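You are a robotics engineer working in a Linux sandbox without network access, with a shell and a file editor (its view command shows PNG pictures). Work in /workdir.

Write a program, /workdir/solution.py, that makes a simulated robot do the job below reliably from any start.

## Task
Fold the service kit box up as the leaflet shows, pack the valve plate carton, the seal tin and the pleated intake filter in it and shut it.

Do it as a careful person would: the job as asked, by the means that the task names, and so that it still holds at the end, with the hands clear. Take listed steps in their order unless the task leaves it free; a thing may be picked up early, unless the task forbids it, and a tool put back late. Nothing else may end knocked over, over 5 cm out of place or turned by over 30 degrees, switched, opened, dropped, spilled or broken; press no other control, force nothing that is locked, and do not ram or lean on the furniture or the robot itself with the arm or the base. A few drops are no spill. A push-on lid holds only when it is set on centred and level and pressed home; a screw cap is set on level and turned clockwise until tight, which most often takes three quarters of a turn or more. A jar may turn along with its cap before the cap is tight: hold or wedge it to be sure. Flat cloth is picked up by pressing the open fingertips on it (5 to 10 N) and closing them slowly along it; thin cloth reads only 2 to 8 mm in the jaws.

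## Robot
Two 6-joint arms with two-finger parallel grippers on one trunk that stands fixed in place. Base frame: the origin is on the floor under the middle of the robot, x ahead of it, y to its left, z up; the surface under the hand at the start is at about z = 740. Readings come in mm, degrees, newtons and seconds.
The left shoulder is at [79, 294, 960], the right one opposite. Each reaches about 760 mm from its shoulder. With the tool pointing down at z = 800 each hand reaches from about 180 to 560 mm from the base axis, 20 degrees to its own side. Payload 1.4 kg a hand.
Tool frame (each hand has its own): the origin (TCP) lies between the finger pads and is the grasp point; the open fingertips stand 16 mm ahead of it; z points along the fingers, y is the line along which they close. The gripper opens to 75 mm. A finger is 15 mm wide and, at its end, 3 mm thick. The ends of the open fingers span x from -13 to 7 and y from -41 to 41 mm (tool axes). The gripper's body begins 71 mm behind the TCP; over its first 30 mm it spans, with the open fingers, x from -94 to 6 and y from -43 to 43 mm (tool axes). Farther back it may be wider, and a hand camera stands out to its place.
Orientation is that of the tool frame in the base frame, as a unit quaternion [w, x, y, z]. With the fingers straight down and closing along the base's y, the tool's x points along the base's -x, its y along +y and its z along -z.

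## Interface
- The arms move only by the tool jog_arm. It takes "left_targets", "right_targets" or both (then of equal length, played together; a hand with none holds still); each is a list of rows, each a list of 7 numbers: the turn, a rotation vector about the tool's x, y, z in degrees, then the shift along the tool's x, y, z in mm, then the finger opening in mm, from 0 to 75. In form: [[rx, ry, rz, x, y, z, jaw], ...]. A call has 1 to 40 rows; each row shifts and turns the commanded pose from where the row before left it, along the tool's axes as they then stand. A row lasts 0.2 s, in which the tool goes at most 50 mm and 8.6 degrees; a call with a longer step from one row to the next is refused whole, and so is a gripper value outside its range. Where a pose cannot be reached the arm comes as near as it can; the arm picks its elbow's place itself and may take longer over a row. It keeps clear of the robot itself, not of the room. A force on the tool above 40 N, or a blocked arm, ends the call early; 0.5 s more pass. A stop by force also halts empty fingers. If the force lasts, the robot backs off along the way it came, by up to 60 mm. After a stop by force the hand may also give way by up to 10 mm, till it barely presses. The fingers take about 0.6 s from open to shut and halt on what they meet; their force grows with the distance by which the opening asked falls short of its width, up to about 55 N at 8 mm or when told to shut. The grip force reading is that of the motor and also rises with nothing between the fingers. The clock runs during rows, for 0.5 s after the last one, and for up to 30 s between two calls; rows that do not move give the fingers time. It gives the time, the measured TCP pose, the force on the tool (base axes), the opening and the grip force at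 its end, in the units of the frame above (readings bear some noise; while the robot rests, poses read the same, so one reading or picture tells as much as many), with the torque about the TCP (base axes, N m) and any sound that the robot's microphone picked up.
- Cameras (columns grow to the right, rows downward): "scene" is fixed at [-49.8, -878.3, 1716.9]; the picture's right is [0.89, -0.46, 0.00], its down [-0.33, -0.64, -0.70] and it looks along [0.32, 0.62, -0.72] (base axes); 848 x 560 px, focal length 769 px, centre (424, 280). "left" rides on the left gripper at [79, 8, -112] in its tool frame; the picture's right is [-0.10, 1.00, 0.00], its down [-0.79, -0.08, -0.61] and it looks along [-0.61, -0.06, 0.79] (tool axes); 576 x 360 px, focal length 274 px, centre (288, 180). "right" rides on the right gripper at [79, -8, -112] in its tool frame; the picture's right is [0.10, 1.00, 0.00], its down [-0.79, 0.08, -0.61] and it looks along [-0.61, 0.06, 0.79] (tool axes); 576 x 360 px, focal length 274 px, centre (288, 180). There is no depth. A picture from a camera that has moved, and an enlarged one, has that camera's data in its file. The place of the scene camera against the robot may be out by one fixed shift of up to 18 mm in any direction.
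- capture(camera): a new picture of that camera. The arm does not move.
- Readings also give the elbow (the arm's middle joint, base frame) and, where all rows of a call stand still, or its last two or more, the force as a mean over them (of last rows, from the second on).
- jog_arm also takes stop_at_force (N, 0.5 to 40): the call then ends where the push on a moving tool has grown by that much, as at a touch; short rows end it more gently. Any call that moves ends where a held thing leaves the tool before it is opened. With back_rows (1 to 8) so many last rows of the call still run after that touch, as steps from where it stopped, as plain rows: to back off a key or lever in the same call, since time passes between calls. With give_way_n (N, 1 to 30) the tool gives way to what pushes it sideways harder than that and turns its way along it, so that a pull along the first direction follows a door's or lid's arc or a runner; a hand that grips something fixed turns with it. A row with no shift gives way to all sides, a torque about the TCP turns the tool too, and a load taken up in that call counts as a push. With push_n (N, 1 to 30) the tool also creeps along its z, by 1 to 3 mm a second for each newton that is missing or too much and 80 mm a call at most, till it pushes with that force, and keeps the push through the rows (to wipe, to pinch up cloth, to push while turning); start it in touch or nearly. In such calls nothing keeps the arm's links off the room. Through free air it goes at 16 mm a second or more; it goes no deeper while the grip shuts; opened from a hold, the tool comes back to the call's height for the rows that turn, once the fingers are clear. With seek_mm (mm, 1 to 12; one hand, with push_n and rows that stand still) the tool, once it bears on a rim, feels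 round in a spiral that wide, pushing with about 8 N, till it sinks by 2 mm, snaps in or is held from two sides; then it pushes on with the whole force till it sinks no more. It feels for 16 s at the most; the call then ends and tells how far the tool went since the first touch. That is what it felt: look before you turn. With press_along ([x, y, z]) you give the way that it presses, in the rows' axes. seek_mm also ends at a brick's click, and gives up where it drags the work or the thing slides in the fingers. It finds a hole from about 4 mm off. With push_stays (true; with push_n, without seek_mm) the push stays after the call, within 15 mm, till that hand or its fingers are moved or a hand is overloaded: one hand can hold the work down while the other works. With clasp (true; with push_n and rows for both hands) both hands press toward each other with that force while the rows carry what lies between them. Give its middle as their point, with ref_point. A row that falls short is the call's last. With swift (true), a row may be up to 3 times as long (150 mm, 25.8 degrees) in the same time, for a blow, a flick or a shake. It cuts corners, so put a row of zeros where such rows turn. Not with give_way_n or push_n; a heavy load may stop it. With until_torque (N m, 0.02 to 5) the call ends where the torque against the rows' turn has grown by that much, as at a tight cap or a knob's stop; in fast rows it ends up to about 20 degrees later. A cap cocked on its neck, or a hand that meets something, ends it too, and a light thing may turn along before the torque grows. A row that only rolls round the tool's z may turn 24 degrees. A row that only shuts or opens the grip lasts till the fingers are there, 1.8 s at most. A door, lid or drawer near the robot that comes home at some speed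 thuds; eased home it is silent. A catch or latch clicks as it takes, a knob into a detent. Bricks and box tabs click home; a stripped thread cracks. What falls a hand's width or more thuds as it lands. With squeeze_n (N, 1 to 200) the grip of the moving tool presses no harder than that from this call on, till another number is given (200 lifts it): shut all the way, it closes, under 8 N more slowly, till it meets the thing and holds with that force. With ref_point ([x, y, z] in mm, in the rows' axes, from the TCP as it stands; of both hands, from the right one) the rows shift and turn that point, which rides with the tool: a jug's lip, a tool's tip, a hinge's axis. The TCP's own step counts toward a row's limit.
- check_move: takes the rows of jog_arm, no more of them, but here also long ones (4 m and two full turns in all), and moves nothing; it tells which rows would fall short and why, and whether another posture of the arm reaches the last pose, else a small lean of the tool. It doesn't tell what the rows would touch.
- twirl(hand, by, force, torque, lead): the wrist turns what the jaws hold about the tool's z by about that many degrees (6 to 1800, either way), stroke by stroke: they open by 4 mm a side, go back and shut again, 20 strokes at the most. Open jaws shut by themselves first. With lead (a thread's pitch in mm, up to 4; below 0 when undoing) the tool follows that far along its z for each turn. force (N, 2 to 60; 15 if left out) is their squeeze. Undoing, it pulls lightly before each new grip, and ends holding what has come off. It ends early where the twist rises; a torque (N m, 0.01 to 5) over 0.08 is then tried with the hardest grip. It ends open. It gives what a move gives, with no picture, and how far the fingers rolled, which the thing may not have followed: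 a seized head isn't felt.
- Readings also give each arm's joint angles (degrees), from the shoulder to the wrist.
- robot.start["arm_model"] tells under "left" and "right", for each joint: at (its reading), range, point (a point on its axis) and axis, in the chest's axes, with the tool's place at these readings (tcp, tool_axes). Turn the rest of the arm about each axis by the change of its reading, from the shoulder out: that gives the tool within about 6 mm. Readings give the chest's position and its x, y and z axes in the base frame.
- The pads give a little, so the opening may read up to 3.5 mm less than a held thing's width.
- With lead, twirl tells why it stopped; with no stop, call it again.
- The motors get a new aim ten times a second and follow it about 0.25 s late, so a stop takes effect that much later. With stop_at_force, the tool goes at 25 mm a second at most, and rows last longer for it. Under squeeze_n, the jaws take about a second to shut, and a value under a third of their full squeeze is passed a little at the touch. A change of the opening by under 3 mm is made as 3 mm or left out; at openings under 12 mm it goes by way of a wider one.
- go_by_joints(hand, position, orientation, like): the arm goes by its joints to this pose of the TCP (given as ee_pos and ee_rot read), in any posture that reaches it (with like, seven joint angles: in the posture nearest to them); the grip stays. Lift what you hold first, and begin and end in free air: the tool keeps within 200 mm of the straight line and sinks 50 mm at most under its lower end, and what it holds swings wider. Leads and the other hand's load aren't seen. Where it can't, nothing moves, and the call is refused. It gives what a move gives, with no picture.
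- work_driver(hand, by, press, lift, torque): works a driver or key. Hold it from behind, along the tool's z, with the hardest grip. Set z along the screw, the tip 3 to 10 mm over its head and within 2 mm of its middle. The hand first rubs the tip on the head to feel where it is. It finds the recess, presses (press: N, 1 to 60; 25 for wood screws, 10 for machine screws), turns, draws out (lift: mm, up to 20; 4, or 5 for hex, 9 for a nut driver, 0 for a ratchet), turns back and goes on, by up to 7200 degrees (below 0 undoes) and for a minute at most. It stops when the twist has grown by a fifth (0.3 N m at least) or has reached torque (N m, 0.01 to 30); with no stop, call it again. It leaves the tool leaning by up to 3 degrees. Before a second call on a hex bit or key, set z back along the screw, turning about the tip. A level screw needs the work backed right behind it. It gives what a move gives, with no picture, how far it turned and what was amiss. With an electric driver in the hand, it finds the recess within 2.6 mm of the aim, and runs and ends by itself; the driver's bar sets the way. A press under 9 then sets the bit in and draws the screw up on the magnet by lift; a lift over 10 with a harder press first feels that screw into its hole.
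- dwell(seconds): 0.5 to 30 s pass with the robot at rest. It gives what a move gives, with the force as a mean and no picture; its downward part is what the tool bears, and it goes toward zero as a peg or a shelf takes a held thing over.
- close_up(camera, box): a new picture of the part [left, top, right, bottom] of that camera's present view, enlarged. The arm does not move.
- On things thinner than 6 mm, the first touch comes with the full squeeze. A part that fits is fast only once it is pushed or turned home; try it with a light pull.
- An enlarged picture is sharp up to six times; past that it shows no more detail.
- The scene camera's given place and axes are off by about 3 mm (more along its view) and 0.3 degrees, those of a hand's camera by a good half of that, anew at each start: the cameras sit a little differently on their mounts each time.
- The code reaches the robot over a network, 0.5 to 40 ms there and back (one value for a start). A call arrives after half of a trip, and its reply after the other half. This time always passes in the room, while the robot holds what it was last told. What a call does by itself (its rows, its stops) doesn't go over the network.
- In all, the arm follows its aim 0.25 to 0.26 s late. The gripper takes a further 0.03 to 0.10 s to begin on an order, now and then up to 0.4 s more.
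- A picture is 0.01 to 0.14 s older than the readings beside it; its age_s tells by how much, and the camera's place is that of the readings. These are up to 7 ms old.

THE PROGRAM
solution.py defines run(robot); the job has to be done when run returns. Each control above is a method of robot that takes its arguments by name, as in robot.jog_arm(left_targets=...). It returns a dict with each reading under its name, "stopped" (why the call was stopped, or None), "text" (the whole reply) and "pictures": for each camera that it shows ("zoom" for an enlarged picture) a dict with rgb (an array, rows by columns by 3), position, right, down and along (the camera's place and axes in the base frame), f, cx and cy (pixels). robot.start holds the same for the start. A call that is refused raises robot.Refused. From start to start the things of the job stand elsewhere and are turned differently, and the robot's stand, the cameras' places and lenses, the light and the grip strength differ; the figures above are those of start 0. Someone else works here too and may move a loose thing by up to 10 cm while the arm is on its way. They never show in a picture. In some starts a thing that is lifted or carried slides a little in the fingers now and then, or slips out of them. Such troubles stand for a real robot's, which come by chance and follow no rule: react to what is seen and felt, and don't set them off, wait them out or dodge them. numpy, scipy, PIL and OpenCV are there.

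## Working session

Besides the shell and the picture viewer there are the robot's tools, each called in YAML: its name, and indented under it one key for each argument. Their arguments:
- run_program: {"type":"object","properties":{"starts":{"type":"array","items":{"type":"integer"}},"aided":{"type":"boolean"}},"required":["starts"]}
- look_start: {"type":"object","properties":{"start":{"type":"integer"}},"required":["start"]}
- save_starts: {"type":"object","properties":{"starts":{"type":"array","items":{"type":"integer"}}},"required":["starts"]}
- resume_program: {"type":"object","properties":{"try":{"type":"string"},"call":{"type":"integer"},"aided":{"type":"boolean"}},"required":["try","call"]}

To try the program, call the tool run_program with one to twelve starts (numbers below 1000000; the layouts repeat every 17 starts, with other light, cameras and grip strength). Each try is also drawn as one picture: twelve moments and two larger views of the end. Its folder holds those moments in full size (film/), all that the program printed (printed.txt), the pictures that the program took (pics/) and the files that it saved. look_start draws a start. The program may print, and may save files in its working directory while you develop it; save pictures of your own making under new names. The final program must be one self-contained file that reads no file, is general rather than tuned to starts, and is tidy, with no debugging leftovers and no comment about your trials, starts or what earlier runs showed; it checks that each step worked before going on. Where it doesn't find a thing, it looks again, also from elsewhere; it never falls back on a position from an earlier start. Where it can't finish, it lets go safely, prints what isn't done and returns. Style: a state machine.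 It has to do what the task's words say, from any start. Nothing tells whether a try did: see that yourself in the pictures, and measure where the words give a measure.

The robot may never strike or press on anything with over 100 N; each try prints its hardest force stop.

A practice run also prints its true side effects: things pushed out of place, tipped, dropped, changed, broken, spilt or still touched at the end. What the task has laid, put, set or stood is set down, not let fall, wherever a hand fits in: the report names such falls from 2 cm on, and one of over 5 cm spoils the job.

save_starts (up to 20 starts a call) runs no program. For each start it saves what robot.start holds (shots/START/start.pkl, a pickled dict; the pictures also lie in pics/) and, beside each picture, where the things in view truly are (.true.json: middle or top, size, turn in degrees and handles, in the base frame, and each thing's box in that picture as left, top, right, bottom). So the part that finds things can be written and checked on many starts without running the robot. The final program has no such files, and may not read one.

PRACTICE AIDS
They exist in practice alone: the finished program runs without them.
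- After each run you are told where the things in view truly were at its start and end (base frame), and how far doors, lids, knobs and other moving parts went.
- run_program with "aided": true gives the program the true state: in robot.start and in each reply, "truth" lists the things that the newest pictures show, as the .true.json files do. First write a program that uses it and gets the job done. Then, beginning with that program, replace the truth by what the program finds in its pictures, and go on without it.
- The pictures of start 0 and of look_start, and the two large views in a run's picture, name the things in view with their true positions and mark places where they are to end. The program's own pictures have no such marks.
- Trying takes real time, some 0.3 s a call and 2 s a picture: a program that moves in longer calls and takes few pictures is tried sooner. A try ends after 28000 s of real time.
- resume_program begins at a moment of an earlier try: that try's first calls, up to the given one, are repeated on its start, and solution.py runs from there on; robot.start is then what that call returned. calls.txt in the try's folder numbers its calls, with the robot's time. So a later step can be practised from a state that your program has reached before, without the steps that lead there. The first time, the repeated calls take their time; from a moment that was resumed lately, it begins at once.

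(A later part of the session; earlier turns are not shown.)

```bash
cd /workdir && sed -n 295,356p src/p5.py; cat dev/tail.py; cat build.py; cat dev/st.sh
```

```text
            gain = min(1.8, gain + 0.2) if reached < was + 8 else max(1, gain - 0.2)
            if reached >= stop or reached > stop - 16 and gain > 1.3:
                break
        rest = max(first, 0.65 * reached - 8 * (reached < 100))
        if 'side' in name and reached > 100:  # the longer a crease is held, the less it springs back
            self.go(hand, arc(136, 2), speed=6)
            self.rig.wait(12)
            rest = 81
        self.rig.wait(3 if reached > 100 else 1)
        self.belief.expect({name: rest}, 8)
        out = width * cos(rest) + 12
        self.go(hand, arm.way().raised(4), way(out, top + 3), way(out, 70), speed=15, rest=2)

    # ------------------------------------------------------------ moving the box

    @property
    def home(self):
        """The place where the hands best reach what is still to be folded."""
        far_side = self.belief.angles[signed('side', -self.near)]
        return np.array([366 if far_side < 45 else 386, -25 * self.near, 90 + 90 * self.near])

    def at_home(self, exactly):
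        x, y, yaw = self.belief.place - self.home
        return abs(x) < (12 if exactly else 40) and abs(y) < (25 if exactly else 35) and abs(wrap(yaw)) < 8

    def wall_way(self, name, hand, z, jaw):
        return Station(self, hand, name, 35 * self.own_side(hand), 15).way(4, z, 5, 0, jaw)

    def easiest_drag(self, names):
        def ease(name, hand):
            way = self.wall_way(name, hand, 27, 50)
            there = way.moved(on_table(*self.home) @ inverse(self.belief.box))
            return self.arms[hand].ease(way, way.raised(50), there)

        return max(itertools.product(sorted(names), HANDS), key=lambda pair: ease(*pair))

    def drag(self, name, hand):
        """Take the box by a standing side and slide it home."""
        self.approach(hand, self.wall_way(name, hand, 75, 50))
        self.go(hand, self.wall_way(name, hand, 27, 50), rest=1)
        require(0.5 < self.rig.grip(hand, 0, 30) < 8, 'the fingers missed the side')
        self.belief.disturb(6, 3, self.home)
        self.go(hand, self.arms[hand].way().raised(4), self.wall_way(name, hand, 31, 0),
                self.wall_way(name, hand, 27, 0), speed=15, swing=4, rest=2)
        self.rig.grip(hand, 50)
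        self.go(hand, self.wall_way(name, hand, 80, 50), rest=2)
        self.look(hand)

    # ------------------------------------------------------------ ears and front wall

    def turn_ear(self, end, sign):
        """Take a standing ear from above and turn it in about its crease."""
        name, side = signed(f'{end} ear', sign), signed('side', sign)
        hand, hold, stop, toward = ((self.rear, (24 * self.near, -30, 33), 155, 1) if end == 'back'
                                    else (self.front, (0, 150, 15), 138, -1))
        near, now = sign == self.near, self.belief.angles[name]
        first = now  # the wrist may not reach round to the ear as it stands

        def way(angle, z=31, jaw=0, wall=88):
            spot = apply(panel_frames({side: wall, name: angle})[name],
                         [sign * (85 + min(z, 45)), toward * (104 if near else 112), CARD / 2])
            camera = toward * panel_frames({side: wall, name: max(angle, first)})[name][:2, 1]
# ---- development tail: logs to files, snapshots, resume
import sys, pickle, glob, traceback, time
RESUME=None; STOP=None; HOOK=None; EXTRA=None
TRUE={'front':'front wall','top':'wall top','inner':'inner wall','back':'back wall','lid':'lid','flap':'lid flap','side+':'right side','side-':'left side','front ear+':'right front ear','front ear-':'left front ear','back ear+':'right back ear','back ear-':'left back ear','wing+':'right lid wing','wing-':'left lid wing'}
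LONG={'carton':'valve plate carton','tin':'seal tin','filter':'pleated intake filter'}
class Dev:
    n=0; truth={}; shown={}; job=None; log=None; snaps={}; looks={}; clock=0; states=0; troubles=[]; moves=[]
def out(*a): print(*a,file=Dev.log,flush=True)
def I(v): return ','.join(f'{x:.0f}' for x in v).replace('-0,','0,')
def brief(n): return n.replace('front ear','fe').replace('back ear','be')
def tang(): return {k:Dev.truth[n]['now'] for k,n in TRUE.items() if n in Dev.truth}
def changes():
    o=''; now={k:np.array([v]) for k,v in tang().items()}
    for k,n in {'box':'service kit box',**LONG}.items():
        t=Dev.truth.get(n)
        if t: now[k]=np.array([*t['centre'],t['yaw']%360 if k=='box' else t['tilt']])
        if abs(v-Dev.shown.get(k,0)).max()>(2.5 if len(v)>1 else 1.9): Dev.shown[k]=v; o+=f' {brief(k)}={I(v)}'
    return o
class Proxy:
    def __init__(s,robot): s.r=robot; s.start=robot.start; s.Refused=robot.Refused; s.take(robot.start)
    def take(s,r):
        for t in r.get('truth',[]): Dev.truth[t['name'].replace('service kit box ','')]=t
        Dev.clock=r.get('clock',Dev.clock)
    def __getattr__(s,name):
        def f(**k):
            r=getattr(s.r,name)(**k); Dev.n+=1; s.take(r)
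            odd=[l for l in r['text'].split('\n') if l and name in('jog_arm','dwell','go_by_joints') and not re.match(r'(left|right)(_| joints allow)|chest|clock|stops so',l)]
            if odd: out('  TEXT',Dev.n,*[re.sub(r'approached as far as the arm can|; the commanded pose is now the measured one|\(the readings.*?\)','',l) for l in odd])
            return r
        return f
def caller():
    f=sys._getframe(2); names=[]
    while f:
        if f.f_code.co_name in vars(Job) or f.f_code.co_name in('hold','park','survey'): names.append(f'{f.f_code.co_name}:{f.f_lineno}')
        f=f.f_back
    return names[0] if names else '?'
def logged(name):
    real=getattr(Rig,name)
    def f(s,first,*a,**k):
        try: return real(s,first,*a,**k)
        finally:
            B=Dev.job.belief.box; o=f' {Dev.n} {caller()}'+('' if name=='move' else ' '+name)
            for h in (first if name=='move' else [first] if name!='wait' else []):
                arm=s.arms[h]; p=apply(arm.tool(arm.joints),arm.point); o+=f' {h[0]}[{I(apply(inverse(B),p))}] e[{I((p-arm.way().spot)@B[:3,:3])}]'+(f' f[{I(arm.push@B[:3,:3])}]' if arm.push.any() else '')+f' g{arm.gap:.0f}'
                if not arm.push.any() and abs(arm.sent-arm.joints).max()>4: o+=f' lag[{I(arm.sent-arm.joints)}]'
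            out(o+' |'+changes())
            if HOOK: HOOK(Dev.job,o)
    setattr(Rig,name,f)
for _n in('move','grip','wait'): logged(_n)
def _update(s,picture,wide=False,real=Belief.update):
    arm=s.arms[picture.hand]; doubted=[n for d in s.doubts.values() for n in d]; t0=time.time()
    Dev.looks[Dev.n,picture.hand]=copy.deepcopy(dict(belief={k:v for k,v in vars(s).items() if k!='arms'},arm={k:v for k,v in vars(arm).items() if k!='chain'},true=tang()))
    ok=real(s,picture,wide); r,w=picture.agreement(*s.view(picture,s.state)); t=Dev.truth.get('service kit box'); T=tang()
    o=f"  look {Dev.n} {picture.hand[0]} {'' if ok else 'FAILED '}{r.sum()}/{w.sum()}"+(f" box{I(np.r_[s.place[:2]-t['centre'][:2],wrap(s.place[2]-t['yaw'])])}" if t else f' at {I(s.place)}')
    o+=''.join(f' {brief(n)}={v:.0f}'+(f'({T[n]:.0f})' if n in T else '') for n,v in s.angles.items() if n in doubted or abs(v-T.get(n,v))>6)
    out(o+(f' {time.time()-t0:.0f}s' if time.time()-t0>2 else '')); return ok
Belief.update=_update
def zoom(job,p,half=100):
    c=Dev.scene; d=apply(job.belief.box,p)-c['position']; z=d@c['along']; u=np.array([c['cx']+c['f']*(d@c['right'])/z,c['cy']+c['f']*(d@c['down'])/z]); k=min(half*c['f']/norm(d),270)
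    x=np.clip(u[0],k*1.5,848-k*1.5); y=np.clip(u[1],k,560-k); job.rig.call('close_up',camera='scene',box=[int(b) for b in (x-k*1.5,y-k,x+k*1.5,y+k)])
def snapshot(job):
    Dev.snaps[Dev.n]=pickle.dumps(dict(job={k:v for k,v in vars(job).items() if k not in('rig','arms','belief','put_back')},belief={k:v for k,v in vars(job.belief).items() if k!='arms'},
        arms={h:{k:v for k,v in vars(a).items() if k!='chain'} for h,a in job.arms.items()},chains={h:vars(a.chain) for h,a in job.arms.items()},scene=Dev.scene))
def _next(s,real=Job.next_state):
    snapshot(s); state=real(s); name=state and ' '.join(map(str,[state[0].__name__,*state[1:]])); Dev.states+=1
    out(f'== {Dev.n} t={Dev.clock:.0f} {name}'+(f' items {[(k,I(v)) for k,v in s.items.items()]}' if state and state[0].__name__ in('move_aside','pack') else ''))
    if STOP and state and STOP(s,name): return None
    return state
Job.next_state=_next
def _recover(s,real=Job.recover):
    out('TROUBLE',Dev.n,sys.exc_info()[1]); Dev.troubles.append(1); real(s)
Job.recover=_recover
def run(robot):
    Dev.log=open('log.txt','w'); robot=Proxy(robot)
    if RESUME:
        best=None
        for f in sorted(f for r in RESUME.split(',') for f in glob.glob(f'/workdir/runs/{r}*/snaps.pkl')):
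            S=pickle.load(open(f,'rb'))
            for k,v in S.items():
                A=pickle.loads(v)['arms']; e=sum(norm(A[h]['reading'][:3,3]-robot.start[h+'_ee_pos']) for h in HANDS)
                if not best or e<best[0]-1e-6: best=e,f,S,k
        snaps=best[2]; Dev.n=best[3]; d=pickle.loads(snaps[Dev.n]); Dev.scene=d['scene']; out('RESUME',best[1],Dev.n,round(best[0],2))
        job=Job.__new__(Job); job.rig=Rig.__new__(Rig); job.rig.robot=robot; job.arms=job.rig.arms={}; job.put_back=None
        for h in HANDS:
            a=job.arms[h]=Arm.__new__(Arm); a.lost=False; vars(a).update(d['arms'][h]); a.chain=Chain.__new__(Chain); vars(a.chain).update(d['chains'][h])
        job.belief=Belief(job.arms); vars(job.belief).update(d['belief']); vars(job).update(d['job']); Dev.snaps={k:v for k,v in snaps.items() if k<=Dev.n}
    else:
        job=Job(robot); Dev.scene={k:v for k,v in robot.start['pictures']['scene'].items() if k!='rgb'}
    Dev.job=job
    if hasattr(type(robot.r),'bind'): robot.r.bind(job)
    try:
        if EXTRA: EXTRA(job)
        else: job.run()
    except Exception: traceback.print_exc(file=sys.stdout); traceback.print_exc(file=Dev.log)
    snapshot(job); pickle.dump(Dev.snaps,open('snaps.pkl','wb')); pickle.dump(Dev.looks,open('looks.pkl','wb'))
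    out('END',Dev.n,Dev.clock,{brief(k):round(v) for k,v in tang().items()}); print('end: calls',Dev.n,'clock',Dev.clock,'states',Dev.states)
#!/usr/bin/env python3
"""build.py [dev [RUN CALL]] [extra.py] -> solution.py"""
import sys
a=sys.argv[1:]; s=''.join(open(f'/workdir/src/p{i}.py').read() for i in range(1,6))
if a and a[0]=='dev':
    s+='\n\n'+open('/workdir/dev/tail.py').read()
    for x in a[1:]:
        s+=open(x).read() if x.endswith('.py') else x+'\n'
open('/workdir/solution.py','w').write(s); print(len(s.split('\n')),'lines')
#!/bin/bash
# st.sh RUN_START pattern [nth]: the log of the nth state matching pattern
awk -v p="$2" -v n="${3:-1}" '/^== /{on=0; if($0~p && ++k==n) on=1} on' /workdir/runs/$1*/log.txt | cut -c1-${W:-150}
```

```bash
cd /workdir && cat src/p1.py; ls runs | tail -20
```

```text
"""Fold the service kit box, pack the carton, the tin and the filter in it and shut it.

Lengths are in mm, angles in degrees and forces in N. The box's frame lies on the table under the
middle of its bottom, with +y toward the lid and -y toward the front wall.
"""
import collections
import contextlib
import copy
import itertools
import math
import re

import cv2
import numpy as np
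from scipy.spatial.transform import Rotation

HANDS = ('left', 'right')
TABLE = 740.0
TIP = np.array([0, 0, 16.0])  # the fingertips' middle in the tool frame


class Trouble(Exception):
    """A step did not go as planned."""


def require(ok, why):
    if not ok:
        raise Trouble(why)


# ---------------------------------------------------------------- geometry

def sin(angle):
    return math.sin(math.radians(angle))


def cos(angle):
    return math.cos(math.radians(angle))


def slope(rise, run):
    return math.degrees(math.atan2(rise, run))


def wrap(angle):
    return (angle + 180) % 360 - 180


def norm(v):
    return float(np.linalg.norm(v))


def unit(v):
    return np.asarray(v, float) / norm(v)


def turn(rotvec):
    return Rotation.from_rotvec(np.radians(rotvec)).as_matrix()


def turn_between(a, b):
    """The rotation vector from pose a to pose b, in a's axes."""
    return np.degrees(Rotation.from_matrix(a[:3, :3].T @ b[:3, :3]).as_rotvec())


def pose(rotation, position):
    result = np.eye(4)
    result[:3, :3], result[:3, 3] = rotation, position
    return result


def pose_from_axes(axes, position):
    return pose(Rotation.from_matrix(np.column_stack(axes)).as_matrix(), position)


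def on_table(x, y, yaw):
    return pose(turn([0, 0, yaw]), [x, y, TABLE])


def about(point, rotvec):
    rotation = turn(rotvec)
    return pose(rotation, point - rotation @ np.asarray(point, float))


def inverse(frame):
    return pose(frame[:3, :3].T, -frame[:3, :3].T @ frame[:3, 3])


def apply(frame, points):
    return np.asarray(points, float) @ frame[:3, :3].T + frame[:3, 3]


def shifted(frame, shift):
    return pose(frame[:3, :3], frame[:3, 3] + shift)


def blend(a, b, t):
    return pose(a[:3, :3] @ turn(t * turn_between(a, b)), a[:3, 3] + t * (b[:3, 3] - a[:3, 3]))


def at_height(outline, z):
    return np.c_[outline, np.full(len(outline), z)]


class Chain:
    """One arm's kinematics, by its six moving joints."""

    MOVING = [0, 1, 3, 4, 5, 6]

    def __init__(self, start, hand):
        model, chest = start['arm_model'][hand], np.array(start['chest position'])
        self.zero = np.array(model['at'])[self.MOVING]
        self.points = np.array(model['point'])[self.MOVING] + chest
        self.axes = np.array([unit(model['axis'][i]) for i in self.MOVING])
        self.low, self.high = np.array(model['range'])[self.MOVING].T
        self.tool = pose_from_axes(model['tool_axes'], model['tcp'] + chest)

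    def links(self, joints):
        """The tool's pose and its Jacobian (shift, then turn, per radian)."""
        turns = turn(self.axes * (joints - self.zero)[:, None])
        link, points, axes = np.eye(4), [], []
        for point, axis, rotation in zip(self.points, self.axes, turns):
            points.append(apply(link, point))
            axes.append(link[:3, :3] @ axis)
            link = link @ pose(rotation, point - rotation @ point)
        tool = link @ self.tool
        return tool, np.c_[np.cross(axes, tool[:3, 3] - points), axes].T

    def forward(self, joints):
        return self.links(joints)[0]

    def solve(self, goal, joints, offset=0):
        """The joints, from these on, that come nearest to the goal, and by how much they miss."""
        for _ in range(40):
            tool, jacobian = self.links(joints + offset)
            swing = tool[:3, :3] @ np.radians(turn_between(tool, goal))
            error = np.r_[goal[:3, 3] - tool[:3, 3], 200 * swing]
            if norm(error) < 0.05:
                break
            jacobian[3:] *= 200
            normal = jacobian.T @ jacobian + 100 * np.eye(6)
            step = np.degrees(np.linalg.solve(normal, jacobian.T @ error))
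            joints = np.clip(joints + step * min(1, 20 / abs(step).max()), self.low, self.high)
        return joints, norm(error)


# ---------------------------------------------------------------- the blank and the items

def both_halves(right):
    return right + mirrored(right)


def mirrored(outline):
    return [(-x, y) for x, y in outline[::-1]]


CARD = 3.0
SIDE = [(86.5, -68.2), (135, -68.2), (135, 68.2), (86.5, 68.2)]
FRONT_EAR = [(90, -68.2), (90, -127), (123.3, -127), (133.2, -107.2), (133.2, -68.2)]
BACK_EAR = [(90, 68.2), (133.2, 68.2), (133.2, 105), (123.3, 124.8), (90, 124.8)]
WING = [(82, 127), (91, 128.7), (98.5, 134), (106.5, 143), (114.5, 155), (122.3, 171),
        (122.3, 232.3), (82, 248)]
INNER = [(30, -172), (32, -175), (63, -175), (65, -172), (81, -172), (84.3, -126.6)]

# name: the panel that it hangs on, a point on its crease, the crease's axis, its flat outline
PANELS = {
    'base': (None, (0, 0), (1, 0), both_halves([(86.5, -71.6), (86.5, 71.6)])),
    'front': ('base', (0, -71.6), (-1, 0), both_halves([(87.8, -119.6), (87.8, -71.6)])),
    'top': ('front', (0, -119.6), (-1, 0), both_halves([(84.5, -126.6), (84.5, -119.6)])),
    'inner': ('top', (0, -126.6), (-1, 0), both_halves(INNER)),
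    'back': ('base', (0, 71.6), (1, 0), both_halves([(87, 71.6), (87, 120.5)])),
    'lid': ('back', (0, 119.7), (1, 0), both_halves([(83, 119.7), (83, 254.5)])),
    'flap': ('lid', (0, 252.4), (1, 0), both_halves([(78, 252.4), (65.6, 294.2)])),
    'side+': ('base', (86.5, 0), (0, -1), SIDE),
    'side-': ('base', (-86.5, 0), (0, 1), mirrored(SIDE)),
    'front ear+': ('side+', (111, -68.2), (-1, 0), FRONT_EAR),
    'front ear-': ('side-', (-111, -68.2), (-1, 0), mirrored(FRONT_EAR)),
    'back ear+': ('side+', (111, 68.2), (1, 0), BACK_EAR),
    'back ear-': ('side-', (-111, 68.2), (1, 0), mirrored(BACK_EAR)),
    'wing+': ('lid', (82, 186), (0, -1), WING),
    'wing-': ('lid', (-82, 186), (0, 1), mirrored(WING)),
}
CREASES = list(PANELS)[1:]


def signed(name, sign):
    return name + ('+' if sign > 0 else '-')


def disc(radius):
    return [(radius * cos(a), radius * sin(a)) for a in range(0, 360, 15)]


# name: outline from above, height, width between the fingers
ITEMS = {
    'carton': ([(46, 29), (-46, 29), (-46, -29), (46, -29)], 18, 58),
    'tin': (disc(26.5), 20, 53),
    'filter': (disc(23), 22, 46),
}


def panel_frames(angles):
    """Where each panel's flat outline goes in the box's frame at these crease angles."""
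    frames = {'base': np.eye(4)}
    for name in CREASES:
        parent, point, axis, _ = PANELS[name]
        bend = np.array([*axis, 0.0]) * angles.get(name, 0)
        frames[name] = frames[parent] @ about([*point, CARD / 2], bend)
    return frames


def carried_by(name):
    """A panel and all that hang on it."""
    return [name] + [m for child in CREASES if PANELS[child][0] == name for m in carried_by(child)]


def along_outline(outline, spacing):
    """Evenly spaced points along an outline, and its direction at each."""
    corners, points, directions = at_height(outline, 0), [], []
    for a, b in zip(corners, corners[1:]):
        count = int(norm(b - a) / spacing)
        points += [a + (b - a) * (i + 0.5) / count for i in range(count)]
        directions += [unit(b - a)] * count
    return np.array(points), np.array(directions)


EDGES = {name: along_outline(panel[3] + panel[3][:1], 4) for name, panel in PANELS.items()}
MOVES_WITH = np.array([[name in carried_by(crease) for crease in CREASES] for name in PANELS])
078_start5
079_start5
080_start5
081_start5
082_start5
083_start10
083_start11
083_start13
083_start4
083_start5
083_start7
084_start11
085_start11
086_start11
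087_start11
088_start11
089_start11
090_start11
091_start11
092_start11
```

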